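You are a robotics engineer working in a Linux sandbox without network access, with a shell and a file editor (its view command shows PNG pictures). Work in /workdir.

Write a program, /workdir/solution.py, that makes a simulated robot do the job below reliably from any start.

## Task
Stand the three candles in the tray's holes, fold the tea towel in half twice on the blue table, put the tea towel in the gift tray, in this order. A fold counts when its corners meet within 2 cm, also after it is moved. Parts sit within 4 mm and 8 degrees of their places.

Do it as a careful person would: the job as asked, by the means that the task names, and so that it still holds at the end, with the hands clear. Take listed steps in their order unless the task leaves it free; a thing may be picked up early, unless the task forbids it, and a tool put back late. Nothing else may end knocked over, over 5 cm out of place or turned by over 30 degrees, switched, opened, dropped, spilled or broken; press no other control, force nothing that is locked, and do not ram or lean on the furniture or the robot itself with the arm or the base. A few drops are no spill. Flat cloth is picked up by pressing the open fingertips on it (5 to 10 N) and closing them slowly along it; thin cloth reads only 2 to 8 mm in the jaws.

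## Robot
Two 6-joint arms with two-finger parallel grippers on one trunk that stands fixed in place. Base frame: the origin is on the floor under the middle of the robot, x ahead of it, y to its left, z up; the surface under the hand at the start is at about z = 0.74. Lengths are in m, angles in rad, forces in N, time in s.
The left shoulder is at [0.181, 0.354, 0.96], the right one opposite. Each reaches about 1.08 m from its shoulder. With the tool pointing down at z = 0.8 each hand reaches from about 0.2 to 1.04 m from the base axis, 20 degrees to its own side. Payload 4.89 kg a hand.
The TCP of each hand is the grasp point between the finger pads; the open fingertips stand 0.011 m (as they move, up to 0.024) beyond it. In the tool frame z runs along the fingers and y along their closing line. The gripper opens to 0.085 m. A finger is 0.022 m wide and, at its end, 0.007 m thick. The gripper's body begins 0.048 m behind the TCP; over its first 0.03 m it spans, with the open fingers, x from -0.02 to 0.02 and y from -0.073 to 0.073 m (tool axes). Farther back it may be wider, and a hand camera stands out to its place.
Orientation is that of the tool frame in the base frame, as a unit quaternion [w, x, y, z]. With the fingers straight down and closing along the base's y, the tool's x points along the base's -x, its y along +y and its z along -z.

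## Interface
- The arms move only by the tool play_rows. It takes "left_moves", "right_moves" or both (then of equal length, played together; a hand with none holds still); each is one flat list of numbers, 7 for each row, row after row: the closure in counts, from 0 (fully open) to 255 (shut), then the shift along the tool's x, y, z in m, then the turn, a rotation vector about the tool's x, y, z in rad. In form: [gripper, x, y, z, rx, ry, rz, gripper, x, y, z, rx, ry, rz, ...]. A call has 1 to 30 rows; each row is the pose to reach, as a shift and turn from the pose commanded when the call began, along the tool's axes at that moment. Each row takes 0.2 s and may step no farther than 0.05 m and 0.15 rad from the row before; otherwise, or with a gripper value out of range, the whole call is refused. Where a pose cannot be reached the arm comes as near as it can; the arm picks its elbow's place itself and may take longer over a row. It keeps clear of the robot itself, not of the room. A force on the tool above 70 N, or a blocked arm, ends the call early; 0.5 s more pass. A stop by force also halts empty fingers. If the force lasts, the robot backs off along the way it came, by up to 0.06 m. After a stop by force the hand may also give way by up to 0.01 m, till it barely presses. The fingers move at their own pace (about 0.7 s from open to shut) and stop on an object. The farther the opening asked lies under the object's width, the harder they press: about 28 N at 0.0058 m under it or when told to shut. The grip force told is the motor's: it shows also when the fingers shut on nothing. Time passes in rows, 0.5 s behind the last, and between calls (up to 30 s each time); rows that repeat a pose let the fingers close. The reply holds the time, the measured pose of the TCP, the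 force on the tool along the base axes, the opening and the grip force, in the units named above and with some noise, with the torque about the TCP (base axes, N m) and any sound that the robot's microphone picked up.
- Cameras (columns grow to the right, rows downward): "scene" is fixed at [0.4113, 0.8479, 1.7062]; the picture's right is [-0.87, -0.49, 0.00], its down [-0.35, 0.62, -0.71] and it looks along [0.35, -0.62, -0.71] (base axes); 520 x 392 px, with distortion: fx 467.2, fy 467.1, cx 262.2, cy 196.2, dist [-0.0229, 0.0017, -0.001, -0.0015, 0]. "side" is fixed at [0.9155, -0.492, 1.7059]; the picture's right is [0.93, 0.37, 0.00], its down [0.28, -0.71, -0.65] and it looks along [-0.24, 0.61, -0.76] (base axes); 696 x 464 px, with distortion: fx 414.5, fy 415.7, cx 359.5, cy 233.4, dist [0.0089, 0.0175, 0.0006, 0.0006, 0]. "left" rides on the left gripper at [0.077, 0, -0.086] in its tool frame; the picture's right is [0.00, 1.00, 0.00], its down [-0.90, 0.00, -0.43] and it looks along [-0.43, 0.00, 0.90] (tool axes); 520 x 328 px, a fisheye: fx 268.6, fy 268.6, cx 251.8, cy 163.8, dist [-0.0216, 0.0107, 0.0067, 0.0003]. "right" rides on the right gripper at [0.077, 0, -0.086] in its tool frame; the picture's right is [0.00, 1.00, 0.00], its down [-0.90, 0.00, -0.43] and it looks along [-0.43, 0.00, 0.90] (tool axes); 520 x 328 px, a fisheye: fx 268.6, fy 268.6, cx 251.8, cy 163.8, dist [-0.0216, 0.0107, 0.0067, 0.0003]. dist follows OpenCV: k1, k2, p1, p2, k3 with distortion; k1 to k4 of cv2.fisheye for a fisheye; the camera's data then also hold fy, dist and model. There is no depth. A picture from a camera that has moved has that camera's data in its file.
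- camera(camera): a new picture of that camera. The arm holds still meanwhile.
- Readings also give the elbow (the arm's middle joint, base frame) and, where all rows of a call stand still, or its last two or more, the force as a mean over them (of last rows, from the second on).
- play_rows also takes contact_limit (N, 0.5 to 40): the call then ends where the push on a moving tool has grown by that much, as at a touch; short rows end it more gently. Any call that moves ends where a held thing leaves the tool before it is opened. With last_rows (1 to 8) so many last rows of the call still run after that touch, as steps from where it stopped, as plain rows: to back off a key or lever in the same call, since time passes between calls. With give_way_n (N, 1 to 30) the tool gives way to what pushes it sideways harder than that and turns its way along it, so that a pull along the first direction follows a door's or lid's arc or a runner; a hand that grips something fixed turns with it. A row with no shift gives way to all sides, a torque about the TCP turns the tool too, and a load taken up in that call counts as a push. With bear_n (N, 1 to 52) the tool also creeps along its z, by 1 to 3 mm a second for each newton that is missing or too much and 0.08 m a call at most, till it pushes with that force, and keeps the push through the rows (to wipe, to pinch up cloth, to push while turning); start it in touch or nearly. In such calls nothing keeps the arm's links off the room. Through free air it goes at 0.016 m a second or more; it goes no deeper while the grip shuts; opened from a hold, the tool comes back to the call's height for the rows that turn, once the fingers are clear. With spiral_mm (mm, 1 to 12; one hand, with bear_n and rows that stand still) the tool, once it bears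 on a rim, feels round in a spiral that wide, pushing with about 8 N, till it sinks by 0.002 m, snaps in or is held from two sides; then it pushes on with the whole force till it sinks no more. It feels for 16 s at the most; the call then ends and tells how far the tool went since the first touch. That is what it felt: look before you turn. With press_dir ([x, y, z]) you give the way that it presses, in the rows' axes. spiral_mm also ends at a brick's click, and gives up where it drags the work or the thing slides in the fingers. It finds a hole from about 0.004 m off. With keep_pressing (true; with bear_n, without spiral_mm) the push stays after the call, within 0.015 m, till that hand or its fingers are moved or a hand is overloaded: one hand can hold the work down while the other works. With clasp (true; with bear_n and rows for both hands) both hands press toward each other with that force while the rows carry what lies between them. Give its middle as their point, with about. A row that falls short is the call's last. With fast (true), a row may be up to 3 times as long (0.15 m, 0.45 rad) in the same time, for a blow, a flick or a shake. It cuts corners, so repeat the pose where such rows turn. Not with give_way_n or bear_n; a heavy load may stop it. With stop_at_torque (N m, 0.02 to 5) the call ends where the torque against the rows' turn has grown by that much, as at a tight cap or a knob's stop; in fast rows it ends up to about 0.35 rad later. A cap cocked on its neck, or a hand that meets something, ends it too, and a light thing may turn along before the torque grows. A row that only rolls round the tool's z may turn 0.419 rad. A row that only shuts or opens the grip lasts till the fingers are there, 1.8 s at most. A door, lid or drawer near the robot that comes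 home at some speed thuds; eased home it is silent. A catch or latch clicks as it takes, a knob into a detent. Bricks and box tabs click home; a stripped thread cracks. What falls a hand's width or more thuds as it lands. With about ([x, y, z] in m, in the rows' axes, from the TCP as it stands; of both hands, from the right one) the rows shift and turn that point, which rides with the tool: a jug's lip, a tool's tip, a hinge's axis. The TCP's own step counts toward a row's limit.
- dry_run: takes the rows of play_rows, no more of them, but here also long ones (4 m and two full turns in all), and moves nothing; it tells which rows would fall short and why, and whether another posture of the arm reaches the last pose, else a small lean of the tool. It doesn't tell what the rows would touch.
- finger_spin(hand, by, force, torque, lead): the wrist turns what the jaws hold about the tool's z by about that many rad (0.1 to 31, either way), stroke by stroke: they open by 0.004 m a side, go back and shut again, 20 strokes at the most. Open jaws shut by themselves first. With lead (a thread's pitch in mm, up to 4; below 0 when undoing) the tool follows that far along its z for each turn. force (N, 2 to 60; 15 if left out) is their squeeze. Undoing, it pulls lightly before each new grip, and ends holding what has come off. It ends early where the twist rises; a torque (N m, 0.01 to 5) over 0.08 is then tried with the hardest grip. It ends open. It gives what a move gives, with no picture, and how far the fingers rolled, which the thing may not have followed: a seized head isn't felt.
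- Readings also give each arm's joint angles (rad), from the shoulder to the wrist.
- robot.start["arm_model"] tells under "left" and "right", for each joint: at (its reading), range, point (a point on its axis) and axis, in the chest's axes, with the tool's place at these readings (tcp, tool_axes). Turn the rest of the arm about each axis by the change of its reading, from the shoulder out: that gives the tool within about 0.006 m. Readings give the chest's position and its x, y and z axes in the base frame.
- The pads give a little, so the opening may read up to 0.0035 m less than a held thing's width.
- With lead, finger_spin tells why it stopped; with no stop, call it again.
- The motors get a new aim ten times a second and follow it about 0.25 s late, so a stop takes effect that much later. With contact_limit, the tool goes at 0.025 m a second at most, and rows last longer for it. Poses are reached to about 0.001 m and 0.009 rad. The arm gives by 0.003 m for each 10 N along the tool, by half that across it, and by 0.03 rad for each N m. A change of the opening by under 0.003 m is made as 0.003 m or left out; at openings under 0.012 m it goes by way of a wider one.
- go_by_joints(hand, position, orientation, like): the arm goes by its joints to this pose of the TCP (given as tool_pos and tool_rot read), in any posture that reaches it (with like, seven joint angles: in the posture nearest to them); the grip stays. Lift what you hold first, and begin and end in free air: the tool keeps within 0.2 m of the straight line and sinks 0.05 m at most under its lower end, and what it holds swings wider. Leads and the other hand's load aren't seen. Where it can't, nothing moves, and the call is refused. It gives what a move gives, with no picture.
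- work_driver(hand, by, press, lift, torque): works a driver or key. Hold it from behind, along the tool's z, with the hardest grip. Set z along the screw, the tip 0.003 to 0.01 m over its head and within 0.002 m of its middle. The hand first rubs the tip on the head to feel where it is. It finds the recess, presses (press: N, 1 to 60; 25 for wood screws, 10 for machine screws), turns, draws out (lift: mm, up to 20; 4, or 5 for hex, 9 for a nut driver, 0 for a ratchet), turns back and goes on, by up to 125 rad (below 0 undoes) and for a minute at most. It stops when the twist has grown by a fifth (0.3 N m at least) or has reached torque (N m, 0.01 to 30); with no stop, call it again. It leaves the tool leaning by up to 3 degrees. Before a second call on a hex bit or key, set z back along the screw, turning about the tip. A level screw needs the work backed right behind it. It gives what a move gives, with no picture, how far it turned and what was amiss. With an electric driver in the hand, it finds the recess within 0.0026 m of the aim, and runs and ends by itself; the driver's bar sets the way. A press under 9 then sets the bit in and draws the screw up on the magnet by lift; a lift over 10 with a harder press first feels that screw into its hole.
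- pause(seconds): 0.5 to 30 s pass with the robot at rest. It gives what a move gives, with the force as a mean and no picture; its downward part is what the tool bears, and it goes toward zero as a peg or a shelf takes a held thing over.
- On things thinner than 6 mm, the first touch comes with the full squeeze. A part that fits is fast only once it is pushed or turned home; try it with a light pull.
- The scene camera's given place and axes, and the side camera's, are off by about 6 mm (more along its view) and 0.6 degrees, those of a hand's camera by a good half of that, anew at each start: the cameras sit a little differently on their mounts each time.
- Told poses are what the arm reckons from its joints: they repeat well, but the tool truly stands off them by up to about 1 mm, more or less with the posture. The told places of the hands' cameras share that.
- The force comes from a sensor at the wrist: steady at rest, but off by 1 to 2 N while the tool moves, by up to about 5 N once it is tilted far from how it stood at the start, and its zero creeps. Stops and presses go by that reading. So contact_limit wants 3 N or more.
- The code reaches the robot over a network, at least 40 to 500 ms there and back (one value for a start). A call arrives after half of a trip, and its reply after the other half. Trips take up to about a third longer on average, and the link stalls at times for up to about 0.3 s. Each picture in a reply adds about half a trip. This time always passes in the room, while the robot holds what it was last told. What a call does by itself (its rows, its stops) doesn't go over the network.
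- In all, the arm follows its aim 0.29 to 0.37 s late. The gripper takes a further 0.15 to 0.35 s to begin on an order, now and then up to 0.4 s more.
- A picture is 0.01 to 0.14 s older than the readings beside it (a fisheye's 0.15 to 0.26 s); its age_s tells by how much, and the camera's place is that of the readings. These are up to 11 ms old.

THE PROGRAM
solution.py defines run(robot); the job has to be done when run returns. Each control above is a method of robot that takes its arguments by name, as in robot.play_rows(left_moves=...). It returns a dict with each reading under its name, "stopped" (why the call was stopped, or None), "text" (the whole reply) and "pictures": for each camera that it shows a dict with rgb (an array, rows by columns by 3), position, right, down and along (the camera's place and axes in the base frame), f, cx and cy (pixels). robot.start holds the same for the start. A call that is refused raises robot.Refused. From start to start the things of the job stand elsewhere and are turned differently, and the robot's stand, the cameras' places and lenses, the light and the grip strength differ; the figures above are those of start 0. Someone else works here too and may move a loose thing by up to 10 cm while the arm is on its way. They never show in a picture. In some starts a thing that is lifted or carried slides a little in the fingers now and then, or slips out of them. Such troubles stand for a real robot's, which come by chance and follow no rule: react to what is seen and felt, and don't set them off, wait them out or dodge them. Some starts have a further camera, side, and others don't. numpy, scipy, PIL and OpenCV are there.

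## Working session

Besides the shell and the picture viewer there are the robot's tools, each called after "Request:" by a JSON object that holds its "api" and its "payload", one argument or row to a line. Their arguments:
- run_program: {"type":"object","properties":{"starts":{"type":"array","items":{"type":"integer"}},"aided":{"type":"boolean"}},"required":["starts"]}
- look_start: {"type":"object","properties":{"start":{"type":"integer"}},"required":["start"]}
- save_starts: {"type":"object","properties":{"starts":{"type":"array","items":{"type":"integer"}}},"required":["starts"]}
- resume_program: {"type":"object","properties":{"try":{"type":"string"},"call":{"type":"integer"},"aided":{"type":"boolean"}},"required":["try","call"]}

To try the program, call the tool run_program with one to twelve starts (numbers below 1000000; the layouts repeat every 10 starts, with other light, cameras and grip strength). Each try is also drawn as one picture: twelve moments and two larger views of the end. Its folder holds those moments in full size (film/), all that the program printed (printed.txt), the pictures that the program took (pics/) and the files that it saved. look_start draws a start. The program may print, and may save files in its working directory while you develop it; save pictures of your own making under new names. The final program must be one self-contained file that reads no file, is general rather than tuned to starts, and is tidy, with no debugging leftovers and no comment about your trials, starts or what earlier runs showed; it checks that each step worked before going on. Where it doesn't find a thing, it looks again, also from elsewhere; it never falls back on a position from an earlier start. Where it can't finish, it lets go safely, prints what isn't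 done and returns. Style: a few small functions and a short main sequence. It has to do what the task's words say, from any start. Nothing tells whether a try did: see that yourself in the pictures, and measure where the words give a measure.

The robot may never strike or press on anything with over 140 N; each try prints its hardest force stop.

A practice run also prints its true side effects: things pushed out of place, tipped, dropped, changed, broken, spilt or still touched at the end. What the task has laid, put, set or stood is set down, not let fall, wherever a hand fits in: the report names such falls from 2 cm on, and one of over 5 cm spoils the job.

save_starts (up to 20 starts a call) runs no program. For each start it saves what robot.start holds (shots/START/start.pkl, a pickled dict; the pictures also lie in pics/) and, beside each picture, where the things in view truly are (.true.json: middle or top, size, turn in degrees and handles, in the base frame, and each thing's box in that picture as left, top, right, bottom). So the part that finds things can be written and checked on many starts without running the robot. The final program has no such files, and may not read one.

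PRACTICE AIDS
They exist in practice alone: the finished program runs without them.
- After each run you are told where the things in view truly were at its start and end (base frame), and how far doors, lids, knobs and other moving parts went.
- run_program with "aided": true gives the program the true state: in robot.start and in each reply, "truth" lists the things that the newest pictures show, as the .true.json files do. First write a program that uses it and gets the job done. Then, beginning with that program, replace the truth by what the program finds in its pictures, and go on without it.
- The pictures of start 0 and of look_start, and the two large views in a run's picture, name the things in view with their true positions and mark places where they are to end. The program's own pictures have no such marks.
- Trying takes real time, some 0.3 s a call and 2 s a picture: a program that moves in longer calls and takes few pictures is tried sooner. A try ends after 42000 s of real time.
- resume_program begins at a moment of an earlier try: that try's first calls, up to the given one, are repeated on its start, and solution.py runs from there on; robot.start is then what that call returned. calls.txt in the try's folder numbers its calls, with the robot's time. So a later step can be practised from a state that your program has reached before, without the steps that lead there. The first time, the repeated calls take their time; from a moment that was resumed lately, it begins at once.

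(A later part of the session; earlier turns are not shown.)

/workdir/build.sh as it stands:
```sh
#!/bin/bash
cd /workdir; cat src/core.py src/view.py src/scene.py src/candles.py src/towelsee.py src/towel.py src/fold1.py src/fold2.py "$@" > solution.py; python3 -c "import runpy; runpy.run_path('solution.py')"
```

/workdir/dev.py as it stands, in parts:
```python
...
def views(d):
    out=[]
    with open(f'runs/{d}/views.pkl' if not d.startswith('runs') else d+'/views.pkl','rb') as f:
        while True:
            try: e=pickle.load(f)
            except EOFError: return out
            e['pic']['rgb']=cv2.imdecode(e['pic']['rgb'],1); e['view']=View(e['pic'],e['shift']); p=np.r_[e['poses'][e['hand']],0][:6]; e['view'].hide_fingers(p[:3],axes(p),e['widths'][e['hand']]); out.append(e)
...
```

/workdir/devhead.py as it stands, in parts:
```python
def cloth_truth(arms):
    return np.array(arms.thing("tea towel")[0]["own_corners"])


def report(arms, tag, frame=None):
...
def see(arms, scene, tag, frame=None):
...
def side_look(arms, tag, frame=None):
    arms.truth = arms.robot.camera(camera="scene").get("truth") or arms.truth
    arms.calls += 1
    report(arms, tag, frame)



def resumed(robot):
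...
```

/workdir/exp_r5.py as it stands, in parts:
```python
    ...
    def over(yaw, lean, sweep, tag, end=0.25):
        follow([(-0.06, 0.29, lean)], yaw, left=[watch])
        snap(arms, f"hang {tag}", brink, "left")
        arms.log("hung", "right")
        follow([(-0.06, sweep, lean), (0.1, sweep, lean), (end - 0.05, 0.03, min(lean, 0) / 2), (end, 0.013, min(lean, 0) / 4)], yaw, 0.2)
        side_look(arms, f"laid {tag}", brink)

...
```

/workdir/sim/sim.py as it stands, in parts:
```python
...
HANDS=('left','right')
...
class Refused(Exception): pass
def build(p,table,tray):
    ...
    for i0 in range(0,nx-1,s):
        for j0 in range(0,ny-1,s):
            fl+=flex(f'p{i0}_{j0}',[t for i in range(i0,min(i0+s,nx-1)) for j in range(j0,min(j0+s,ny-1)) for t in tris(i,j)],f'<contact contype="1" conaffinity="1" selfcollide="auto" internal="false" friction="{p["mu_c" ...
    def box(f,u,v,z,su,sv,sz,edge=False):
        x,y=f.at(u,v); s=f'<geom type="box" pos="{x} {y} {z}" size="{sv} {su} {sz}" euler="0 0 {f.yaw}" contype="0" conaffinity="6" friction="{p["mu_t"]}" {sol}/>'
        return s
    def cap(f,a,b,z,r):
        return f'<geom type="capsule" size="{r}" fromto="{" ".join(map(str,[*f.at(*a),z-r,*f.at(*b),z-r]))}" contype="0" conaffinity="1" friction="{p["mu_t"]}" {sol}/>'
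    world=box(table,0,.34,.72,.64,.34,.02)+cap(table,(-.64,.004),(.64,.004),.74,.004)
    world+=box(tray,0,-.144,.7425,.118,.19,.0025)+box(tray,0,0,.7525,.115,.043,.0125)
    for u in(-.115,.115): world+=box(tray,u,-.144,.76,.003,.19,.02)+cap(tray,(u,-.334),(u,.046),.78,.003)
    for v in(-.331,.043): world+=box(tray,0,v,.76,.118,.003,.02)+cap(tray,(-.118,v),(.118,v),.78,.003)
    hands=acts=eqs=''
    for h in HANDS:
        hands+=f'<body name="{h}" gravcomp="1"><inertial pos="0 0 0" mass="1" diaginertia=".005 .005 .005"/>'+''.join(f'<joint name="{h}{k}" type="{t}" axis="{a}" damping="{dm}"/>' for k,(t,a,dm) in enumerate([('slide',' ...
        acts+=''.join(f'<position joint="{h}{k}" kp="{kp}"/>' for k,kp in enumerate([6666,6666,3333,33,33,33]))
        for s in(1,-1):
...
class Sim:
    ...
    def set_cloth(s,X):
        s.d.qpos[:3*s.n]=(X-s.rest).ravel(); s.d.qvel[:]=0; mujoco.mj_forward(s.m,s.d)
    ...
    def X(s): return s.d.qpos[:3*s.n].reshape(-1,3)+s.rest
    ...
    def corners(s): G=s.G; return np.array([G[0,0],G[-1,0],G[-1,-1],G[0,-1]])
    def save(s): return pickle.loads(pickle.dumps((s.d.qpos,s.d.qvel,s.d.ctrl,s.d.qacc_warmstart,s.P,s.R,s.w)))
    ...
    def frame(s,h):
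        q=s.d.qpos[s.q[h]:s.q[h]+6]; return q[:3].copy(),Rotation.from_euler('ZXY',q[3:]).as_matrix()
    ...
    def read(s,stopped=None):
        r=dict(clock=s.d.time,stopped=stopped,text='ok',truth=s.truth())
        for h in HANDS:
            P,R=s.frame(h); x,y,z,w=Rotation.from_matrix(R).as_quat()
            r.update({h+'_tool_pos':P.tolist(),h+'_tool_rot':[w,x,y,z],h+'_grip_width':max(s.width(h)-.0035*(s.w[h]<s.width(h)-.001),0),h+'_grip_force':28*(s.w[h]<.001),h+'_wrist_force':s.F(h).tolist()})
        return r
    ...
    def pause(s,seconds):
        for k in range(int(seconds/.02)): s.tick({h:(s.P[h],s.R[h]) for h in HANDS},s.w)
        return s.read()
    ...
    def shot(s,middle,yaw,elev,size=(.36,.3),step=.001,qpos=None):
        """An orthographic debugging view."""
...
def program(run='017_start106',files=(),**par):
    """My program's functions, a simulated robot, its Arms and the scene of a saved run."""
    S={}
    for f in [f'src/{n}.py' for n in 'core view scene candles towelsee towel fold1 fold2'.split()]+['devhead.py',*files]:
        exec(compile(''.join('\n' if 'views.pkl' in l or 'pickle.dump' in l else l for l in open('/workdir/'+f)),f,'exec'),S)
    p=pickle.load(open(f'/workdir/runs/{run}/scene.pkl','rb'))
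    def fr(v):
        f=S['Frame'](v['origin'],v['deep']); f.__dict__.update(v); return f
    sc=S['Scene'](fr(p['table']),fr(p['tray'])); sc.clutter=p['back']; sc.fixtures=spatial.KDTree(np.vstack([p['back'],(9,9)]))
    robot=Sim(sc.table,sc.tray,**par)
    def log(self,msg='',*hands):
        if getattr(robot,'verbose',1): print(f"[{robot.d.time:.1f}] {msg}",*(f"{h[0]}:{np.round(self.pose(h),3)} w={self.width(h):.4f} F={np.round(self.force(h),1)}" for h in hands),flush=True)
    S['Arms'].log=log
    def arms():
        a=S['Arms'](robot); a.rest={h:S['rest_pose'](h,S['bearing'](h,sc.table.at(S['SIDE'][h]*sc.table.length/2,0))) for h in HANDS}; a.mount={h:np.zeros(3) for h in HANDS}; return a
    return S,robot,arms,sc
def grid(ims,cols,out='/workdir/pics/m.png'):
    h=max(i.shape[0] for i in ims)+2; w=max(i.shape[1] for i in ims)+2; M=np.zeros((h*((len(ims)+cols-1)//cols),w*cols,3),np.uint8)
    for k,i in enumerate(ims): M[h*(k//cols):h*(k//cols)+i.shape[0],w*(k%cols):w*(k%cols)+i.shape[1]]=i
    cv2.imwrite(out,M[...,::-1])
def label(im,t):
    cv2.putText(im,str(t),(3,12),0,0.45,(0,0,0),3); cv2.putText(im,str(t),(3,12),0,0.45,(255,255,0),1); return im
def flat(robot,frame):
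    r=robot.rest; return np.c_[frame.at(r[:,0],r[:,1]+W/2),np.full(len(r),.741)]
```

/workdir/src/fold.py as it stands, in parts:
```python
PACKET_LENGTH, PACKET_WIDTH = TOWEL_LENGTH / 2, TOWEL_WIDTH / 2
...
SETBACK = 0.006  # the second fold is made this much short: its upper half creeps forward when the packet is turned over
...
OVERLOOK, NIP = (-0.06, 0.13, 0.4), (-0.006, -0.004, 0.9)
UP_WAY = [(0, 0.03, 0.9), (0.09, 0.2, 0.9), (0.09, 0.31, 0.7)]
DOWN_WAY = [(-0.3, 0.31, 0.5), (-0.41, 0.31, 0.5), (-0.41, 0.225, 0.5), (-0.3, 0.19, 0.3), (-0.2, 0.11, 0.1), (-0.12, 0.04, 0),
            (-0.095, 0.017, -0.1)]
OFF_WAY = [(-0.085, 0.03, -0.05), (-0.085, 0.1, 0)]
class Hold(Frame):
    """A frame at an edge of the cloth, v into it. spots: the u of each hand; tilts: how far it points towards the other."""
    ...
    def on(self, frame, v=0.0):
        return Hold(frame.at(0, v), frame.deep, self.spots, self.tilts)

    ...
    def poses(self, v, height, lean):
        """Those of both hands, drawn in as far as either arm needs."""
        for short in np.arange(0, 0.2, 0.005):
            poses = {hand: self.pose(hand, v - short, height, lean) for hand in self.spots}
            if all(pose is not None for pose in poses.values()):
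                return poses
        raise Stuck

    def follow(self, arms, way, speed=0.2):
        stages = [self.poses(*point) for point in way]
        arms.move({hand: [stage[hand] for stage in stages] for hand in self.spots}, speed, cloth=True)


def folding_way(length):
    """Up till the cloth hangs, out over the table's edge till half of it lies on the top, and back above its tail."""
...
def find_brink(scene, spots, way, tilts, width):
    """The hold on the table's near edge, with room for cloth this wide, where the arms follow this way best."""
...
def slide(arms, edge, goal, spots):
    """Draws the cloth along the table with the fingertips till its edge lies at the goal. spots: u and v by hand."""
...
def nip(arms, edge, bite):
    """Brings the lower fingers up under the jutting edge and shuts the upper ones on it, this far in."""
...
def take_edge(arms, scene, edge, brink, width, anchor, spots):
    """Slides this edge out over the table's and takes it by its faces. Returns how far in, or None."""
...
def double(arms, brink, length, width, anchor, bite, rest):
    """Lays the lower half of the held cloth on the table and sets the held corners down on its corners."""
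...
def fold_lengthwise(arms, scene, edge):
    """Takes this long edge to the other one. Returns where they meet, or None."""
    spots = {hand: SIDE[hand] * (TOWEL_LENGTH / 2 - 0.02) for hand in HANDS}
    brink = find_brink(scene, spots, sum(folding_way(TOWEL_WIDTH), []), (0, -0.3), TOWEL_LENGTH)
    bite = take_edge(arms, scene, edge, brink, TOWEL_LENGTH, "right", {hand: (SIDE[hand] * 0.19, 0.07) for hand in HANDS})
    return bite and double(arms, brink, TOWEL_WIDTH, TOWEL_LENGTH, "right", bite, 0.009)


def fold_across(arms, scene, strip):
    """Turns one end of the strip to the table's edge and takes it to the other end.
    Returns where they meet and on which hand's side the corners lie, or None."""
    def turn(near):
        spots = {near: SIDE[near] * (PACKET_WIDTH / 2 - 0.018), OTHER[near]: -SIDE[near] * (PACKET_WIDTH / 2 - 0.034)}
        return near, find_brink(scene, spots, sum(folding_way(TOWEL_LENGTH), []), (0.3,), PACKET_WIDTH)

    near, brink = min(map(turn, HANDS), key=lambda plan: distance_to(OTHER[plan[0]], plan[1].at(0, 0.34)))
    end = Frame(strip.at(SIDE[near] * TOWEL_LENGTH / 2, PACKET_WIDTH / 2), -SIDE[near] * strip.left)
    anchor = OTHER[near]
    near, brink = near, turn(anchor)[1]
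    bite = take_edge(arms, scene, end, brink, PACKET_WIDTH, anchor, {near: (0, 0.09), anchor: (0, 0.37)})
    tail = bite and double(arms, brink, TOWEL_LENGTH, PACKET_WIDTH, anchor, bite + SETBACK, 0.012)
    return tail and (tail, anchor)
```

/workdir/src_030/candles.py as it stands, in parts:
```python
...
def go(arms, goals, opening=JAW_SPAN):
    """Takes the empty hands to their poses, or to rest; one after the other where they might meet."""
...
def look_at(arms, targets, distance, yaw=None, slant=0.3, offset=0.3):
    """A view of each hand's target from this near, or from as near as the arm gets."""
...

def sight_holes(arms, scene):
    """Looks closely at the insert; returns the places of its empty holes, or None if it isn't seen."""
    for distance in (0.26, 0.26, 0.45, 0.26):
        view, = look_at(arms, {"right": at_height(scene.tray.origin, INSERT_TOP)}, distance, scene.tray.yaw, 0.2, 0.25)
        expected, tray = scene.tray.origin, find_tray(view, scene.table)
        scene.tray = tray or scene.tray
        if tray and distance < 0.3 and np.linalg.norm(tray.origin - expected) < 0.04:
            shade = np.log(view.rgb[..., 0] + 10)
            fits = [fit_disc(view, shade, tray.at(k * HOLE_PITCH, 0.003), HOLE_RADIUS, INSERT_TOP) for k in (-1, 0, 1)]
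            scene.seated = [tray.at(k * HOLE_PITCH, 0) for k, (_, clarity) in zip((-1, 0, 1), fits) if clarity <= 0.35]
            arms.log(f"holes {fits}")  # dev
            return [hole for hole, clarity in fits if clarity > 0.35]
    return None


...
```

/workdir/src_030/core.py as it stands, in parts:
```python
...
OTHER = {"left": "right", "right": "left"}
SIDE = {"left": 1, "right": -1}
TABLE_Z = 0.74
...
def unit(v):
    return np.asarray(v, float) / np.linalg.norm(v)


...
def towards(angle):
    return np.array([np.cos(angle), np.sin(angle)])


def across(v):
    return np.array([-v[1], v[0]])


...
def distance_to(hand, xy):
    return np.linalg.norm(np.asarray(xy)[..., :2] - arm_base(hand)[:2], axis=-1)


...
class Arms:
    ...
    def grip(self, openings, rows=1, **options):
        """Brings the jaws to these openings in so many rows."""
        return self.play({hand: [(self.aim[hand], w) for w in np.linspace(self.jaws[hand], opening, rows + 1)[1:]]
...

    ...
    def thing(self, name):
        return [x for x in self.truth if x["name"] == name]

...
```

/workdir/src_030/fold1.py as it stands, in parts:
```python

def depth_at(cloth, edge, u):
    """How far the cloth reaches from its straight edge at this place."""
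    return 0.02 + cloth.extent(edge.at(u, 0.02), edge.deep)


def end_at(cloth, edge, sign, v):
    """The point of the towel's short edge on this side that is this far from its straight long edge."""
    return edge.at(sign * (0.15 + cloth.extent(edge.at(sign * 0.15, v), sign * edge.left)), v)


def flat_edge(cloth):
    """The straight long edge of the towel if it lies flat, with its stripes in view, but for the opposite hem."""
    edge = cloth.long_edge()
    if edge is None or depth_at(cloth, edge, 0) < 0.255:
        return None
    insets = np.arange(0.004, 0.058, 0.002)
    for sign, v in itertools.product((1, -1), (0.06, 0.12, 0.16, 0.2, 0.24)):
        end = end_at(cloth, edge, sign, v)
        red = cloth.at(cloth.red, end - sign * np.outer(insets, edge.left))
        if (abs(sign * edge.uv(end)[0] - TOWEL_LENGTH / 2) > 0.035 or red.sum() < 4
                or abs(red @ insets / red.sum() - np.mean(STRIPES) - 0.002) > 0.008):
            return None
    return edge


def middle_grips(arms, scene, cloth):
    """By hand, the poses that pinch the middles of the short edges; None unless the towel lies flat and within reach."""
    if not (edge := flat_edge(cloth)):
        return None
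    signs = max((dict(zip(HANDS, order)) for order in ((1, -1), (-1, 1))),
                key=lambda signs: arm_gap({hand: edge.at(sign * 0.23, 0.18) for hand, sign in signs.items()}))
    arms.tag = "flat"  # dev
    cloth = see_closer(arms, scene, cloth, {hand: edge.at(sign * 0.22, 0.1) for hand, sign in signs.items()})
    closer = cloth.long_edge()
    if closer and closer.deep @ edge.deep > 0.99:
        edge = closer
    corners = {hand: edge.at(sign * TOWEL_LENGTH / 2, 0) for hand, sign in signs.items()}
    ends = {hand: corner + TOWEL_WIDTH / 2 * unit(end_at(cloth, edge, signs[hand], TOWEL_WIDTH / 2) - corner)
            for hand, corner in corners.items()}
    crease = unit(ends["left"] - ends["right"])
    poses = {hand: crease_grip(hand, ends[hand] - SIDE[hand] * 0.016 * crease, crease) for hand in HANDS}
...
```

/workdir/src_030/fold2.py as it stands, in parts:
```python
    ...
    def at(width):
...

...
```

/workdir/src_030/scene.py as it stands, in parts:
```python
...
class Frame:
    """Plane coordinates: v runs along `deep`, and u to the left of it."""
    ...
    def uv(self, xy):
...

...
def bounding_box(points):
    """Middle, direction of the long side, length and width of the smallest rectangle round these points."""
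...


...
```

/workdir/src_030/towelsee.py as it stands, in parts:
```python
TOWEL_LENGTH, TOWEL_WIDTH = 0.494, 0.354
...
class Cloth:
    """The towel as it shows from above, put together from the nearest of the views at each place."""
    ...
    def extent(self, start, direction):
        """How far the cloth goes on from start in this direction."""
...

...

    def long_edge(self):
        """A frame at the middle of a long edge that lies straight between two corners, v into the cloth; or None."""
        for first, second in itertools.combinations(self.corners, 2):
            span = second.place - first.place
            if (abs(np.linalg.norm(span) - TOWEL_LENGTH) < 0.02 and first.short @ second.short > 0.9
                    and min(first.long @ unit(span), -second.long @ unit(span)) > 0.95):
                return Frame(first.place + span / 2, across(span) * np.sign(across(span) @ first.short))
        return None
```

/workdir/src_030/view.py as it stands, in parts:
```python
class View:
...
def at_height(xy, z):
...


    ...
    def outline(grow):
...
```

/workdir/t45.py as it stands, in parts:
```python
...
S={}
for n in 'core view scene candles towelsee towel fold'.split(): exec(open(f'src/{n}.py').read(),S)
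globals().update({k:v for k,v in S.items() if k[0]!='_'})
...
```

```bash
cd /workdir && python3 - <<'E'
s=open('src/fold.py').read()
i=s.index('def fold_across')
s=s[:i]+'''def depth_at(cloth, edge, u):
    """How far the cloth reaches from its straight edge at this place."""
    return 0.02 + cloth.extent(edge.at(u, 0.02), edge.deep)


def near_edge(cloth, guess, width):
    """A frame at the middle of the folded towel's straight edge, which lies near this one."""
    left, right = (guess.at(u, 0.05 - cloth.extent(guess.at(u, 0.05), -guess.deep)) for u in (width / 2 - 0.035, 0.035 - width / 2))
    edge = Frame((left + right) / 2, across(right - left))
    left, right = (cloth.extent(edge.at(0, 0.05), sign * edge.left) for sign in (1, -1))
    return Frame(edge.at((left - right) / 2, 0), edge.deep)


def see_strip(arms, scene, tail):
    """The open edge of the towel that was folded once here; None if its layers don't match."""
    targets = {hand: at_height(tail.at(0.17 * SIDE[hand], 0.09), TABLE_Z) for hand in HANDS}
    arms.tag = "strip"  # dev
    cloth = Cloth(scene, look_at(arms, targets, 0.36, slant=0.15, offset=0.2))
    if cloth.share < 0.4:
        return None
    edge = near_edge(cloth, tail, TOWEL_LENGTH)
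    depths = np.array([depth_at(cloth, edge, u) for u in (-0.21, -0.15, -0.07, 0.07, 0.15, 0.21)])
    length = 2 * cloth.extent(edge.at(0, 0.05), edge.left)
    report(arms, "strip", edge)  # dev
    arms.log(f"STRIP depths {np.round(1000 * depths).astype(int).tolist()} length {length:.3f} corners {[round(float(k.likeness), 2) for k in cloth.corners]}")  # dev
    return edge if 0.163 < depths.min() and depths.max() < 0.1855 and 0.488 < length < 0.505 else None


def fold_across(arms, scene, strip):
    """Turns one end of the strip to the table's edge and takes it to the other end.
    Returns where they meet and on which side the corners lie (1: left, -1: right), or None."""
    def brink_for(anchor):
        spots = {hand: SIDE[hand] * (PACKET_WIDTH / 2 - (0.018 if hand == anchor else 0.034)) for hand in HANDS}
        return find_brink(scene, spots, sum(folding_way(TOWEL_LENGTH), []), (0.3,), PACKET_WIDTH + 0.1)

    anchor = min(HANDS, key=lambda hand: distance_to(hand, brink_for(hand).at(0, 0.34)))
    brink, end = brink_for(anchor), Frame(strip.at(-SIDE[anchor] * TOWEL_LENGTH / 2, PACKET_WIDTH / 2), SIDE[anchor] * strip.left)
    bite = take_edge(arms, scene, end, brink, PACKET_WIDTH, anchor, {OTHER[anchor]: (0, 0.09), anchor: (0, 0.37)})
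    tail = bite and double(arms, brink, TOWEL_LENGTH, PACKET_WIDTH, anchor, bite + SETBACK, 0.012)
    return tail and (tail, SIDE[anchor])


def see_packet(arms, scene, frame, v):
    """The towel as it shows from straight above this place."""
    return Cloth(scene, look_at(arms, {"right": at_height(frame.at(0, v), TABLE_Z)}, 0.36, frame.yaw, 0.0, 0.2))


def packet_misfit(cloth):
    """Roughly how far the layers of the twice folded towel are out of line, from the size of its outline."""
    if not 0.2 < cloth.share < 0.34:
        return np.inf
    _, _, length, width = bounding_box(cloth.points)
    cloth.dev = f"box {1000 * length:.0f} x {1000 * width:.0f} fill {len(cloth.points) * cloth.STEP ** 2 / length / width:.3f}"  # dev
    return 2 * np.hypot(max(length - PACKET_LENGTH - 0.004, 0), max(width - PACKET_WIDTH - 0.002, 0))


def take_packet(arms, scene, tail, side):
    """Slides the packet's open end out over the table's edge and lifts it by that. Returns the hold, or None."""
    brink = Hold(scene.table.at(scene.table.uv(tail.origin)[0], 0), scene.table.deep, {"right": 0.016 * side}, {"right": 0})
    end = brink.on(brink, -0.028)
    slide(arms, tail, end, {"right": (0, 0.12)})
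    side_look(arms, "slid", brink)  # dev
    arms.tag = "holes"  # dev
    sight_holes(arms, scene)
    go(arms, brink.poses(*OVERLOOK))
    nip(arms, end, 0.022)
    if arms.width("right") < 0.002:
        arms.grip({"right": 0.04})
        brink.follow(arms, [(OVERLOOK[0], *NIP[1:]), OVERLOOK])
        return None
    brink.follow(arms, UP_WAY, 0.15)
    return brink


def lay_in_tray(arms, hold):
    """Draws the hanging packet over the tray's near rim, so that it lies down turned over."""
    hold.follow(arms, DOWN_WAY, 0.15)
    arms.log("laid", "right")  # dev
    side_look(arms, "held", hold)  # dev
    arms.grip({"right": 0.022})
    hold.follow(arms, OFF_WAY, 0.1)
'''
open('src/fold.py','w').write(s)
s=open('src/towelsee.py').read()
i=s.index('    def long_edge(self):')
s=s[:i]+'''    def straight_edges(self):
        """Frames at the middles of the long edges that lie straight between two corners, v into the cloth."""
        edges = []
        for first, second in itertools.combinations(self.corners, 2):
            span = second.place - first.place
            if (abs(np.linalg.norm(span) - TOWEL_LENGTH) < 0.02 and first.short @ second.short > 0.9
                    and min(first.long @ unit(span), -second.long @ unit(span)) > 0.95):
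                edges.append(Frame(first.place + span / 2, across(span) * np.sign(across(span) @ first.short)))
        return edges
'''
open('src/towelsee.py','w').write(s)
s=open('sim/sim.py').read().replace("towel fold1 fold2'","towel fold'").replace("cap(table,(-.64,.004),(.64,.004),.74,.004)","cap(table,(-.64,.002),(.64,.002),.74,.002)")
open('sim/sim.py','w').write(s)
E
sed -i 's#src/fold1.py src/fold2.py#src/fold.py#' build.sh; mkdir -p old; mv src/fold1.py src/fold2.py old/
cat > sim/s6.py <<'E'
from sim import *
import sys
run=sys.argv[1]
S,r,mk,sc=program(run,nx=17,ny=13,it=40,mu_t=float(sys.argv[2]),mu_c=.8,young=float(sys.argv[3])); globals().update({k:v for k,v in S.items() if k[0]!='_'})
f=Frame(sc.table.at(.15,.06),towards(sc.table.yaw+.1)); r.set_cloth(flat(r,f)); arms=mk(); r.every=1.0; t=time.time()
S['sight_holes']=lambda a,b:None
mid=sc.table.at(.1,.1); yaw=sc.table.yaw
def film(name):
    ims=[label(r.shot(np.r_[mid,.85],yaw+1.2,.35,(.8,.7),.003,q),k) for k,q in enumerate(r.film)]; grid(ims,8,f'/workdir/pics/{name}.png'); r.film.clear()
tail=fold_lengthwise(arms,sc,f); film('f1_'+run); strip=see_strip(arms,sc,tail); print(time.time()-t)
pickle.dump((r.save(),),open(f'/tmp/strip_{run}.pkl','wb')); r.film.clear()
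tail,side=fold_across(arms,sc,strip); film('f2_'+run); c=see_packet(arms,sc,tail,.12); report(arms,'packet',tail); print(packet_misfit(c),c.dev,time.time()-t); r.film.clear()
hold=take_packet(arms,sc,near_edge(c,tail,PACKET_WIDTH),side); lay_in_tray(arms,hold.on(sc.tray)); side_look(arms,'tray',sc.tray); mid=sc.tray.at(0,-.2); film('f3_'+run)
E
cd sim; (timeout 560 python3 s6.py 030_start126 .5 1.5e6 > a.txt 2>&1 & timeout 560 python3 s6.py 030_start121 .5 3e6 > b.txt 2>&1; wait); cut -c1-330 a.txt b.txt
```

```text
[9.4] slid l:[ 0.627  0.185  0.765  0.     0.    -0.   ] w=0.0000 F=[0.  0.2 1.2] r:[ 0.627 -0.195  0.765 -0.    -0.     0.   ] w=0.0000 F=[0.1 0.4 3.8]
[14.0] == over [([46.0, 13.0], np.float64(0.0)), ([-44.8, -9.3], np.float64(0.0))] span 0.000 brink 0.0: [[302, -8, -31466], [356, -240, -31449], [356, -186, -31325], [336, -157, -31338]] open 0 top -30.559 pairs [38, 135, 139, 199, 233, 238]
Traceback (most recent call last):
  File "/workdir/sim/s6.py", line 10, in <module>
    tail=fold_lengthwise(arms,sc,f); film('f1_'+run); strip=see_strip(arms,sc,tail); print(time.time()-t)
                                                            ~~~~~~~~~^^^^^^^^^^^^^^
  File "src/fold.py", line 201, in see_strip
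    targets = {hand: at_height(tail.at(0.17 * SIDE[hand], 0.09), TABLE_Z) for hand in HANDS}
                               ^^^^^^^
AttributeError: 'NoneType' object has no attribute 'at'
[11.0] slid l:[ 0.741 -0.136  0.768 -0.785 -0.002  0.   ] w=0.0000 F=[-0.1  0.1 -1.9] r:[ 0.472 -0.404  0.765 -0.785  0.    -0.   ] w=0.0000 F=[-0.1 -0.1  1.4]
[15.6] == over [([-50.9, 8.7], np.float64(0.0)), ([-47.2, 14.7], np.float64(0.0))] span 0.000 brink 0.0: [[-29, -245, -35744], [-147, -366, -35732], [-45, -371, -35692], [-8, -286, -35641]] open 0 top -34.897 pairs [105, 110, 113, 137, 170, 185]
Traceback (most recent call last):
  File "/workdir/sim/s6.py", line 10, in <module>
    tail=fold_lengthwise(arms,sc,f); film('f1_'+run); strip=see_strip(arms,sc,tail); print(time.time()-t)
                                                            ~~~~~~~~~^^^^^^^^^^^^^^
  File "src/fold.py", line 201, in see_strip
    targets = {hand: at_height(tail.at(0.17 * SIDE[hand], 0.09), TABLE_Z) for hand in HANDS}
                               ^^^^^^^
AttributeError: 'NoneType' object has no attribute 'at'
```

```bash
cd /workdir/sim; cat > s7.py <<'E'
from sim import *
import sys
run=sys.argv[1]
S,r,mk,sc=program(run,nx=17,ny=13,it=40,mu_t=.5,mu_c=.8,young=float(sys.argv[2]),damp=float(sys.argv[3])); globals().update({k:v for k,v in S.items() if k[0]!='_'})
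for v in (.06,-.023):
  f=Frame(sc.table.at(.15,v),towards(sc.table.yaw)); r.set_cloth(flat(r,f))
  for k in range(4):
    r.pause(1); print(np.round(1000*f.uv(r.corners())).astype(int).tolist(),np.round(1000*(r.corners()[:,2]-.74)),round(r.X[:,2].max(),3),np.abs(r.d.qvel).max().round(4))
E
timeout 100 python3 s7.py 030_start126 1.5e6 2e-4; timeout 100 python3 s7.py 030_start126 7e5 2e-4
```

```text
[[-247, 0], [247, 0], [247, 354], [-247, 354]] [1. 1. 1. 1.] 0.741 0.0
[[-247, 0], [247, 0], [247, 354], [-247, 354]] [1. 1. 1. 1.] 0.741 0.0
[[-247, 0], [247, 0], [247, 354], [-247, 354]] [1. 1. 1. 1.] 0.741 0.0
[[-247, 0], [247, 0], [247, 354], [-247, 354]] [1. 1. 1. 1.] 0.741 0.0
[[-247, 7], [247, 7], [247, 354], [-247, 354]] [-18. -18.   1.   1.] 0.742 0.2237
[[-247, 12], [247, 12], [247, 354], [-247, 354]] [-23. -23.   1.   1.] 0.742 0.0306
[[-247, 6], [247, 6], [247, 354], [-247, 354]] [-17. -17.   1.   1.] 0.742 0.0829
[[-247, 5], [247, 5], [247, 354], [-247, 354]] [-16. -16.   1.   1.] 0.741 0.0053
[[-247, 0], [247, 0], [247, 354], [-247, 354]] [1. 1. 1. 1.] 0.741 0.0
[[-247, 0], [247, 0], [247, 354], [-247, 354]] [1. 1. 1. 1.] 0.741 0.0
[[-247, 0], [247, 0], [247, 354], [-247, 354]] [1. 1. 1. 1.] 0.741 0.0
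[[-247, 0], [247, 0], [247, 354], [-247, 354]] [1. 1. 1. 1.] 0.741 0.0
[[-247, 21], [247, 21], [247, 354], [-247, 354]] [-27. -27.   1.   1.] 0.741 0.0641
[[-247, 18], [247, 18], [247, 354], [-247, 354]] [-26. -26.   1.   1.] 0.741 0.0545
[[-247, 14], [247, 14], [247, 354], [-247, 354]] [-24. -24.   1.   1.] 0.741 0.0517
[[-247, 13], [247, 13], [247, 354], [-247, 354]] [-24. -24.   1.   1.] 0.741 0.0132
```

```bash
cd /workdir; cat mkscenes.py; sed -n 26,38p runs/030_start127/log.txt | cut -c1-200; sed -n 74,84p runs/030_start127/calls.txt | cut -c1-120; echo; sed -n 34,44p runs/030_start131/log.txt | cut -c1-200;  sed -n 84,92p runs/030_start131/calls.txt | cut -c1-120
```

```text
# usage: mkscenes.py run:call ...   -> scenes.py
import pickle,sys,re,numpy as np,os
out={}
for a in sys.argv[1:]:
    d,call=a.split(':')
    p=pickle.load(open(f'runs/{d}/scene.pkl','rb'))
    clk=[float(l.split()[1]) for l in open(f'runs/{d}/calls.txt') if l.split()[0]==call][0]
    e=pickle.load(open(f'runs/{d}/edge.pkl','rb')) if os.path.exists(f'runs/{d}/edge.pkl') else None
    L=lambda v:[round(float(x),5) for x in v]
    out[a]=dict(table=[L(p['table']['origin']),L(p['table']['deep']),float(p['table']['length']),float(p['table']['depth'])],tray=[L(p['tray']['origin']),L(p['tray']['deep'])],back=[L(np.round(b,3)) for b in p['back'][::3]],clock=clk+0.7,right=[0,0,0],edge=e and [L(e['origin']),L(e['deep'])])
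open('scenes.py','w').write('SCENES = '+repr(out)+'\n')
#66 [546s clk 132.3] == s1: [[830, 515, 741], [855, 106, 741], [733, 65, 743], [827, 334, 741]] open 0.37 top 0.775 pairs [129, 181, 230, 285, 410, 460]
#66 [546s clk 132.3] share 0.37 corners []
#66 [546s clk 132.3] chosen l0:0.44/37 r2:0.52/75
#71 [649s clk 145.3] pinched 0.06 l:[ 0.835  0.488  0.765 -0.963 -0.001 -0.003] w=0.0075 F=[-2.6 -2.7 12.8] r:[0.791 0.072 0.768 0.196 0.005 0.014] w=0.0084 F=[-0.   3.4  8.1]
#72 [710s clk 150.2] lifted l:[ 0.755  0.232  1.138  0.002  0.002 -0.   ] w=0.0069 F=[ 0.3 -0.1  0.3] r:[ 0.755 -0.168  1.142 -0.006 -0.004 -0.01 ] w=0.0075 F=[ 0.   1.  -0.8]
#73 [726s clk 151.6] taut 0.418 True l:[ 0.754  0.241  1.137 -0.002  0.002 -0.002] w=0.0069 F=[-0.2 -3.  -0.1] r:[ 0.755 -0.177  1.142 -0.004 -0.004 -0.006] w=0.0084 F=[-0.1  2.8 -0.6]
#73 [727s clk 151.6] spread [0.11 0.34] 0 room 0.028 reach 0.093 apart 0.21 edge True
#74 [793s clk 157.2] laid l:[ 0.972  0.238  0.769  0.001  0.088 -0.014] w=0.0069 F=[-0.8 -2.6  2.5] r:[ 0.972 -0.179  0.77   0.004  0.146  0.034] w=0.0081 F=[-0.4  2.9 -0.6]
#79 [847s clk 165.2] == s2: [[994, 253, 747], [954, -194, 741], [764, -238, 743], [733, 253, 741]] open 0.8 top 0.763 pairs [195, 261, 449, 492, 499, 542]
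#79 [847s clk 165.2] share 0.82 corners [0.98, 0.89, 0.82]
#82 [858s clk 168.6] FLAT True ends [array([252., 177.]), array([-244.,  177.])] true [[230, 260], [-214, 190], [-245, -2], [247, -1]] off [array([236., 177.]), array([-228.,  177.])]
#87 [968s clk 185.3] pinched 0.055 l:[ 0.911  0.253  0.765 -1.509  0.     0.006] w=0.0027 F=[-1.4 -0.2  9. ] r:[ 0.942 -0.209  0.766  1.633  0.004 -0.004] w=0.0027 F=[-0.7 -0.8  8.3]
#87 [969s clk 185.3] fold1 [0.11 0.22] 0 room 0.036 reach 0.107 apart 0.26 edge True
74 157.2 s play_rows
75 159.6 s play_rows
76 161.3 s play_rows
77 165.2 s play_rows
78 165.3 s camera
79 165.5 s camera
80 168.6 s play_rows
81 168.7 s camera
82 168.8 s camera
83 172.4 s play_rows
84 174.7 s play_rows

#74 [933s clk 171.9] chosen El3:0.46/9 R2:0.95/4
#79 [1021s clk 187.1] pinched 0.06 l:[ 0.901 -0.175  0.766 -0.615  0.555 -0.009] w=0.0030 F=[ 1.5 -1.7  6.8] r:[ 0.861 -0.591  0.766  1.338  0.001 -0.008] w=0.0022 F=[-0.5  0.8 11.4]
#80 [1066s clk 191.4] lifted l:[ 0.714 -0.243  1.143  0.39   0.19  -0.45 ] w=0.0030 F=[ 2.   0.6 -1.3] r:[ 0.87  -0.618  1.14   1.964 -0.086 -0.113] w=0.0022 F=[0.5 0.1 0.1]
#81 [1083s clk 192.9] taut 0.418 True l:[ 0.708 -0.231  1.143  0.39   0.192 -0.453] w=0.0030 F=[ 2.5 -1.6 -0.2] r:[ 0.868 -0.628  1.14   1.961 -0.083 -0.114] w=0.0022 F=[-0.8  1.5 -0.5]
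#81 [1083s clk 192.9] spread [0.39 0.38] 67 room 0.013 reach 0.001 apart 0.02 edge False
#82 [1149s clk 199.2] laid l:[ 0.912 -0.155  0.77   0.39   0.302 -0.458] w=0.0030 F=[ 2.4 -0.6  0.7] r:[ 1.068 -0.539  0.771  1.961 -0.245 -0.438] w=0.0022 F=[ 0.9 -0.2  1. ]
#87 [1192s clk 207.2] == s3: [[693, -161, 741], [826, -637, 741], [1065, -573, 745], [931, -151, 742]] open 0.82 top 0.773 pairs [238, 247, 443, 494, 497, 555]
#87 [1192s clk 207.2] share 0.82 corners [0.98, 0.95]
#90 [1204s clk 211.1] FLAT True ends [array([251., 177.]), array([-246.,  177.])] true [[246, 1], [-249, 0], [-252, 248], [190, 233]] off [array([235., 177.]), array([-230.,  177.])]
#95 [1387s clk 227.5] pinched 0.055 l:[ 0.862 -0.117  0.767 -1.297  0.3    0.006] w=0.0022 F=[1.  0.9 6.1] r:[ 0.99  -0.564  0.767 -1.294  0.305 -0.004] w=0.0030 F=[1.4 1.  7.7]
#95 [1387s clk 227.5] fold1 [0.17 0.2 ] 0 room 0.016 reach 0.003 apart 0.23 edge True
84 202.4 s play_rows
85 207.2 s play_rows
86 207.3 s camera
87 207.4 s camera
88 211.1 s play_rows
89 211.1 s camera
90 211.2 s camera
91 215.1 s play_rows
92 217.3 s play_rows
```

```bash
cd /workdir/sim; sed -i 's#+cap(table,(-.64,.002),(.64,.002),.74,.002)#+box(table,0,.006,.72,.64,.006,.02).replace(chr(34)+"6"+chr(34),chr(34)+"1"+chr(34))#' sim.py; timeout 100 python3 s7.py 030_start126 1.5e6 2e-4 | tail -4;  timeout 100 python3 s7.py 030_start126 1.5e6 1e-3 | tail -4
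```

```text
[[-247, 6], [247, 6], [247, 354], [-247, 354]] [-17. -17.   1.   1.] 0.742 0.0011
[[-247, 6], [247, 6], [247, 354], [-247, 354]] [-17. -17.   1.   1.] 0.742 0.0001
[[-247, 6], [247, 6], [247, 354], [-247, 354]] [-17. -17.   1.   1.] 0.742 0.0
[[-247, 6], [247, 6], [247, 354], [-247, 354]] [-17. -17.   1.   1.] 0.742 0.0
[[-247, 6], [247, 6], [247, 354], [-247, 354]] [-17. -17.   1.   1.] 0.742 0.0002
[[-247, 6], [247, 6], [247, 354], [-247, 354]] [-17. -17.   1.   1.] 0.742 0.0
[[-247, 6], [247, 6], [247, 354], [-247, 354]] [-17. -17.   1.   1.] 0.742 0.0
[[-247, 6], [247, 6], [247, 354], [-247, 354]] [-17. -17.   1.   1.] 0.742 0.0
```

```bash
cd /workdir/sim; (timeout 560 python3 s6.py 030_start126 .5 1.5e6 > a.txt 2>&1 & timeout 560 python3 s6.py 030_start121 .5 3e6 > b.txt 2>&1; wait); cut -c1-300 a.txt b.txt | sed 's/np.float64//g'
```

```text
[9.4] slid l:[ 0.627  0.185  0.765  0.    -0.    -0.   ] w=0.0010 F=[ 0.2 -0.3  7.3] r:[ 0.627 -0.195  0.765  0.     0.    -0.   ] w=0.0000 F=[ 0.1 -0.   1.6]
[14.0] == over [([46.0, 13.0], (0.0)), ([-44.7, -9.3], (0.0))] span 0.000 brink 0.0: [[-501, -882, -17262], [-378, -934, -17352], [-209, -924, -17428], [-348, -821, -17321]] open 0 top -16.521 pairs [120, 161, 175, 186, 203, 339]
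Traceback (most recent call last):
  File "/workdir/sim/s6.py", line 10, in <module>
    tail=fold_lengthwise(arms,sc,f); film('f1_'+run); strip=see_strip(arms,sc,tail); print(time.time()-t)
                                                            ~~~~~~~~~^^^^^^^^^^^^^^
  File "src/fold.py", line 201, in see_strip
    targets = {hand: at_height(tail.at(0.17 * SIDE[hand], 0.09), TABLE_Z) for hand in HANDS}
                               ^^^^^^^
AttributeError: 'NoneType' object has no attribute 'at'
[11.0] slid l:[ 0.741 -0.136  0.766 -0.785 -0.004 -0.001] w=0.0000 F=[ 0.4 -0.1 44.7] r:[ 0.472 -0.404  0.765 -0.785  0.    -0.   ] w=0.0050 F=[-0.   0.  -2.1]
[15.6] == over [([-9.5, 12.7], (0.0)), ([-27.9, 14.7], (0.0))] span 0.000 brink 0.0: [[-82, -565, -32465], [129, -589, -32550], [84, -505, -32573], [-76, -529, -32538]] open 0 top -31.665 pairs [81, 98, 166, 206, 214, 228]
Traceback (most recent call last):
  File "/workdir/sim/s6.py", line 10, in <module>
    tail=fold_lengthwise(arms,sc,f); film('f1_'+run); strip=see_strip(arms,sc,tail); print(time.time()-t)
                                                            ~~~~~~~~~^^^^^^^^^^^^^^
  File "src/fold.py", line 201, in see_strip
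    targets = {hand: at_height(tail.at(0.17 * SIDE[hand], 0.09), TABLE_Z) for hand in HANDS}
                               ^^^^^^^
AttributeError: 'NoneType' object has no attribute 'at'
```

```bash
cd /workdir/sim; python3 - <<'E'
s=open('s6.py').read()
s=s.replace("mid=sc.table.at(.1,.1)","""def tele(arms,edge,goal,spots):
    X=r.X.copy(); X[:,:2]=goal.at(*edge.uv(X).T); X[:,2]=np.maximum(X[:,2],.741); r.set_cloth(X); r.pause(.3)
S['slide']=tele
mid=sc.table.at(.1,.1)""")
open('s6.py','w').write(s)
E
(timeout 570 python3 s6.py 030_start126 .5 3e6 > a.txt 2>&1 & timeout 570 python3 s6.py 030_start121 .5 5e6 > b.txt 2>&1; wait); cut -c1-300 a.txt b.txt | sed 's/np.float64//g'
```

```text
[3.5] == over [([-0.0, 12.5], (0.36)), ([-0.5, 8.7], (0.36))] span 0.494 brink 0.0: [[-247, -21, -11], [247, -21, -11], [247, 331, 0], [-247, 331, 0]] open 0 top 0.741 pairs [352, 352, 494, 494, 606, 606]
[4.7] == over [([3.3, 13.2], (0.39)), ([-2.4, 5.3], (0.4))] span 0.500 brink 0.0: [[-246, -24, -29], [247, -18, -41], [250, 318, 0], [-244, 322, 0]] open 0 top 0.742 pairs [339, 347, 494, 494, 599, 603]
[6.0] == over [([3.7, 21.0], (0.45)), ([3.8, 31.9], (0.43))] span 0.494 brink 0.0: [[-244, -16, -45], [249, -14, -55], [258, 303, 0], [-236, 316, 0]] open 0 top 0.744 pairs [321, 335, 493, 494, 589, 597]
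Traceback (most recent call last):
  File "/workdir/sim/s6.py", line 13, in <module>
    tail=fold_lengthwise(arms,sc,f); film('f1_'+run); strip=see_strip(arms,sc,tail); print(time.time()-t)
                                                            ~~~~~~~~~^^^^^^^^^^^^^^
  File "src/fold.py", line 201, in see_strip
    targets = {hand: at_height(tail.at(0.17 * SIDE[hand], 0.09), TABLE_Z) for hand in HANDS}
                               ^^^^^^^
AttributeError: 'NoneType' object has no attribute 'at'
[4.5] == over [([1.5, -2.8], (0.39)), ([-1.5, -2.8], (0.39))] span 0.497 brink 0.0: [[-247, -22, -7], [247, -22, -7], [247, 331, 0], [-247, 331, 0]] open 0 top 0.741 pairs [353, 353, 493, 493, 607, 607]
[8.6] nipped 0.020 l:[ 0.715 -0.06   0.758 -2.28   0.076  0.889] w=0.0000 F=[-0.1  0.1  0.1] r:[ 0.394 -0.381  0.758  0.8   -0.014 -0.897] w=0.0000 F=[-0.1  0.1 -0.1]
[11.1] SHORT 0.016 ok l:[ 0.657 -0.022  1.102 -2.393 -0.052  0.409] w=0.0194 F=[-4.   3.3  5.9]
[11.6] == hang: [[43, 12, -91], [119, 31, -79], [231, 4, -169], [105, -138, -219]] open 0 top 0.79 pairs [80, 146, 196, 204, 207, 219]
Nan, Inf or huge value in QACC at DOF 0. The simulation is unstable. Time = 13.2560.
```

```bash
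cd /workdir; python3 mkscenes.py 030_start127:76 030_start131:84 && cat > exp_r12.py <<'E'


def inspect(arms, scene, frame, v, tag):
    arms.tag = tag
    cloth = see_packet(arms, scene, frame, v)
    if not arms.thing("tea towel"):
        side_look(arms, "x")
    report(arms, tag, frame)
    arms.log(f"MISFIT {1000 * packet_misfit(cloth):.0f} {getattr(cloth, 'dev', cloth.share)}")
    return cloth


def run(robot):
    arms, scene, p = resumed(robot)
    cloth = see(arms, scene, "s0")
    edge = max(cloth.straight_edges(), key=lambda edge: edge.deep @ scene.table.deep)
    tail = fold_lengthwise(arms, scene, edge)
    if not tail:
        return see(arms, scene, "s1")
    strip = see_strip(arms, scene, tail) or tail
    folded = fold_across(arms, scene, strip)
    if not folded:
        return see(arms, scene, "s2")
    tail, side = folded
    cloth = inspect(arms, scene, tail, 0.11, "packet")
    if packet_misfit(cloth) < 0.05 and (hold := take_packet(arms, scene, near_edge(cloth, tail, PACKET_WIDTH), side)):
        lay_in_tray(arms, hold.on(scene.tray))
        inspect(arms, scene, scene.tray, -0.2, "tray")
E
./build.sh scenes.py devhead.py exp_r12.py; cd sim; sed -i 's/nx=17,ny=13,it=40/nx=17,ny=13,it=40,dt=.001/; s/^S\[.slide.\]=tele/S["slide"]=tele; S["OVERHANG"]=.02/' s6.py; (timeout 3000 python3 s6.py 030_start126 .5 4e6 > a.txt 2>&1 &)
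```

```text
(no output)
```

Request:
{"api": "resume_program", "payload": {
  "try": "030_start127",
  "call": 76,
  "aided": true
}}

```text
start 127: the program ran to its end; ended at 213 s after 31 calls; force stops 0; side effects: none; picture: runs/031_start127/film.png
truly, at the start (base frame, m): amber candle middle [0.839, 0.218, 0.775], turned 136.0 degrees; amber candle middle [0.713, 0.262, 0.775], turned 138.0 degrees; amber candle middle [0.827, 0.316, 0.775], turned -84.0 degrees; tea towel middle [0.836, 0.011, 0.764], its own corners [[0.957, 0.085, 0.741], [0.861, -0.041, 0.741], [0.731, -0.012, 0.741], [0.823, 0.062, 0.79]], 23% lying open; blue table top [0.98, -0.08, 0.74], turned -90.0 degrees; gift tray top [0.825, -0.415, 0.745], turned -90.0 degrees; gift tray middle [0.865, -0.415, 0.76], turned -90.0 degrees
truly, at the end (base frame, m): amber candle middle [1.012, -0.414, 0.78], turned 98.0 degrees; amber candle middle [1.011, -0.488, 0.78], turned 92.0 degrees; amber candle middle [1.01, -0.341, 0.78], turned -137.0 degrees; tea towel middle [0.74, 0.005, 0.735], its own corners [[0.849, 0.221, 0.742], [0.849, -0.222, 0.741], [0.621, -0.245, 0.68], [0.626, 0.244, 0.684]], 72% lying open; blue table top [0.98, -0.08, 0.74], turned -90.0 degrees; gift tray top [0.826, -0.414, 0.745], turned -90.0 degrees
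```

```bash
cd /workdir; cut -c1-330 runs/031_start127/log.txt | sed 's/np.float64//g'; cut -c1-300 sim/a.txt | sed 's/np.float64//g'; python3 - <<'E'
exec(open('dev2.py').read())
ims=[label(e['pic']['rgb'],e['tag']+' '+e['hand']) for e in views('031_start127') if e['tag']=='over']
grid(ims,2)
E
```

```text
#0 [0s clk 162.5] resumed 030_start127:76
#3 [11s clk 165.4] == s0: [[994, 253, 747], [954, -194, 741], [764, -238, 743], [733, 253, 741]] open 0.8 top 0.763 pairs [195, 261, 449, 492, 499, 542]
#7 [77s clk 176.1] slid l:[ 0.682  0.192  0.765 -0.002  0.004  0.002] w=0.0000 F=[ 0.9 -0.2  3.2] r:[ 0.682 -0.188  0.766  0.004  0.006 -0.002] w=0.0000 F=[1.6 0.6 2.6]
#11 [95s clk 180.6] == over [([-2.8, 10.0], (0.29)), ([1.1, 7.1], (0.29))] span 0.490 brink -14.5: [[223, 259, 1], [-220, 262, 0], [-245, -20, -9], [244, -17, -13]] open 0.86 top 0.765 pairs [277, 283, 443, 489, 542, 545]
#15 [165s clk 190.5] slid l:[0.668 0.193 0.765 0.002 0.    0.002] w=0.0000 F=[ 0.3 -0.1  3.2] r:[ 0.668 -0.188  0.765 -0.004 -0.     0.004] w=0.0000 F=[1.1 0.  1.3]
#19 [190s clk 195.0] == over [([-2.4, 20.5], (0.31)), ([1.1, 26.2], (0.32))] span 0.491 brink -1.5: [[223, 250, 1], [-221, 255, 0], [-246, -2, -35], [242, 2, -37]] open 0.8 top 0.765 pairs [252, 261, 444, 488, 529, 534]
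#23 [256s clk 204.8] slid l:[ 0.666  0.193  0.765  0.004  0.004 -0.   ] w=0.0000 F=[0.2 0.3 4.1] r:[ 0.666 -0.188  0.765  0.002  0.     0.   ] w=0.0000 F=[1.1 0.1 1.6]
#27 [284s clk 209.4] == over [([-3.0, 25.6], (0.33)), ([1.6, 24.5], (0.3))] span 0.489 brink 0.0: [[219, 230, 1], [-224, 230, 0], [-247, 2, -61], [242, 7, -57]] open 0.72 top 0.765 pairs [232, 237, 443, 489, 520, 522]
#30 [298s clk 213.0] == s1: [[849, 221, 742], [849, -222, 741], [621, -245, 680], [626, 244, 684]] open 0.72 top 0.765 pairs [232, 237, 443, 489, 520, 522]
[3.5] == over [([0.6, 4.9], (0.35)), ([-0.5, 5.0], (0.35))] span 0.495 brink 0.0: [[-247, -19, -9], [247, -19, -9], [247, 334, 0], [-247, 334, 0]] open 0 top 0.741 pairs [353, 353, 493, 494, 607, 607]
[4.7] == over [([2.3, -7.8], (0.39)), ([-0.5, -4.1], (0.36))] span 0.497 brink 0.0: [[-246, -24, -9], [247, -24, -9], [247, 329, 0], [-246, 329, 0]] open 0 top 0.741 pairs [353, 353, 493, 494, 607, 607]
[8.8] nipped 0.018 l:[ 0.551  0.221  0.758 -1.563 -0.     0.9  ] w=0.0000 F=[ 0.  0. -0.] r:[ 0.555 -0.233  0.758  1.578 -0.    -0.9  ] w=0.0000 F=[ 0. -0. -0.]
[11.9] == hang: [[-22, -235, -59], [239, -81, 322], [455, -6, 58], [14, 31, 9]] open 0 top 1.063 pairs [277, 349, 401, 445, 487, 542]
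[16.5] == tail [([2.4, -29.4], (0.0)), ([3.6, -23.5], (0.0))] span 0.000: [[295, 660, -35081], [205, 522, -35546], [81, 211, -35430], [205, 336, -34970]] open 0 top -34.229 pairs [354, 354, 493, 493, 605, 607]
[19.7] == hang: [[266, 658, -70958], [162, 578, -71434], [99, 237, -71363], [209, 315, -70888]] open 0 top -70.147 pairs [354, 354, 493, 493, 607, 607]
[24.3] == tail [([2.4, -29.4], (0.0)), ([3.6, -23.5], (0.0))] span 0.000: [[267, 657, -121545], [160, 581, -122020], [103, 238, -121953], [209, 314, -121477]] open 0 top -120.736 pairs [354, 354, 493, 493, 607, 607]
[26.0] placed l:[ 0.604  0.222  0.772 -1.571 -0.     0.9  ] w=0.0000 F=[-0. -0. -0.] r:[ 0.604 -0.232  0.772  1.571  0.    -0.9  ] w=0.0000 F=[-0. -0. -0.]
Traceback (most recent call last):
  File "/workdir/sim/s6.py", line 13, in <module>
    tail=fold_lengthwise(arms,sc,f); film('f1_'+run); strip=see_strip(arms,sc,tail); print(time.time()-t)
                                                            ~~~~~~~~~^^^^^^^^^^^^^^
  File "src/fold.py", line 201, in see_strip
    targets = {hand: at_height(tail.at(0.17 * SIDE[hand], 0.09), TABLE_Z) for hand in HANDS}
                               ^^^^^^^
AttributeError: 'NoneType' object has no attribute 'at'
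```

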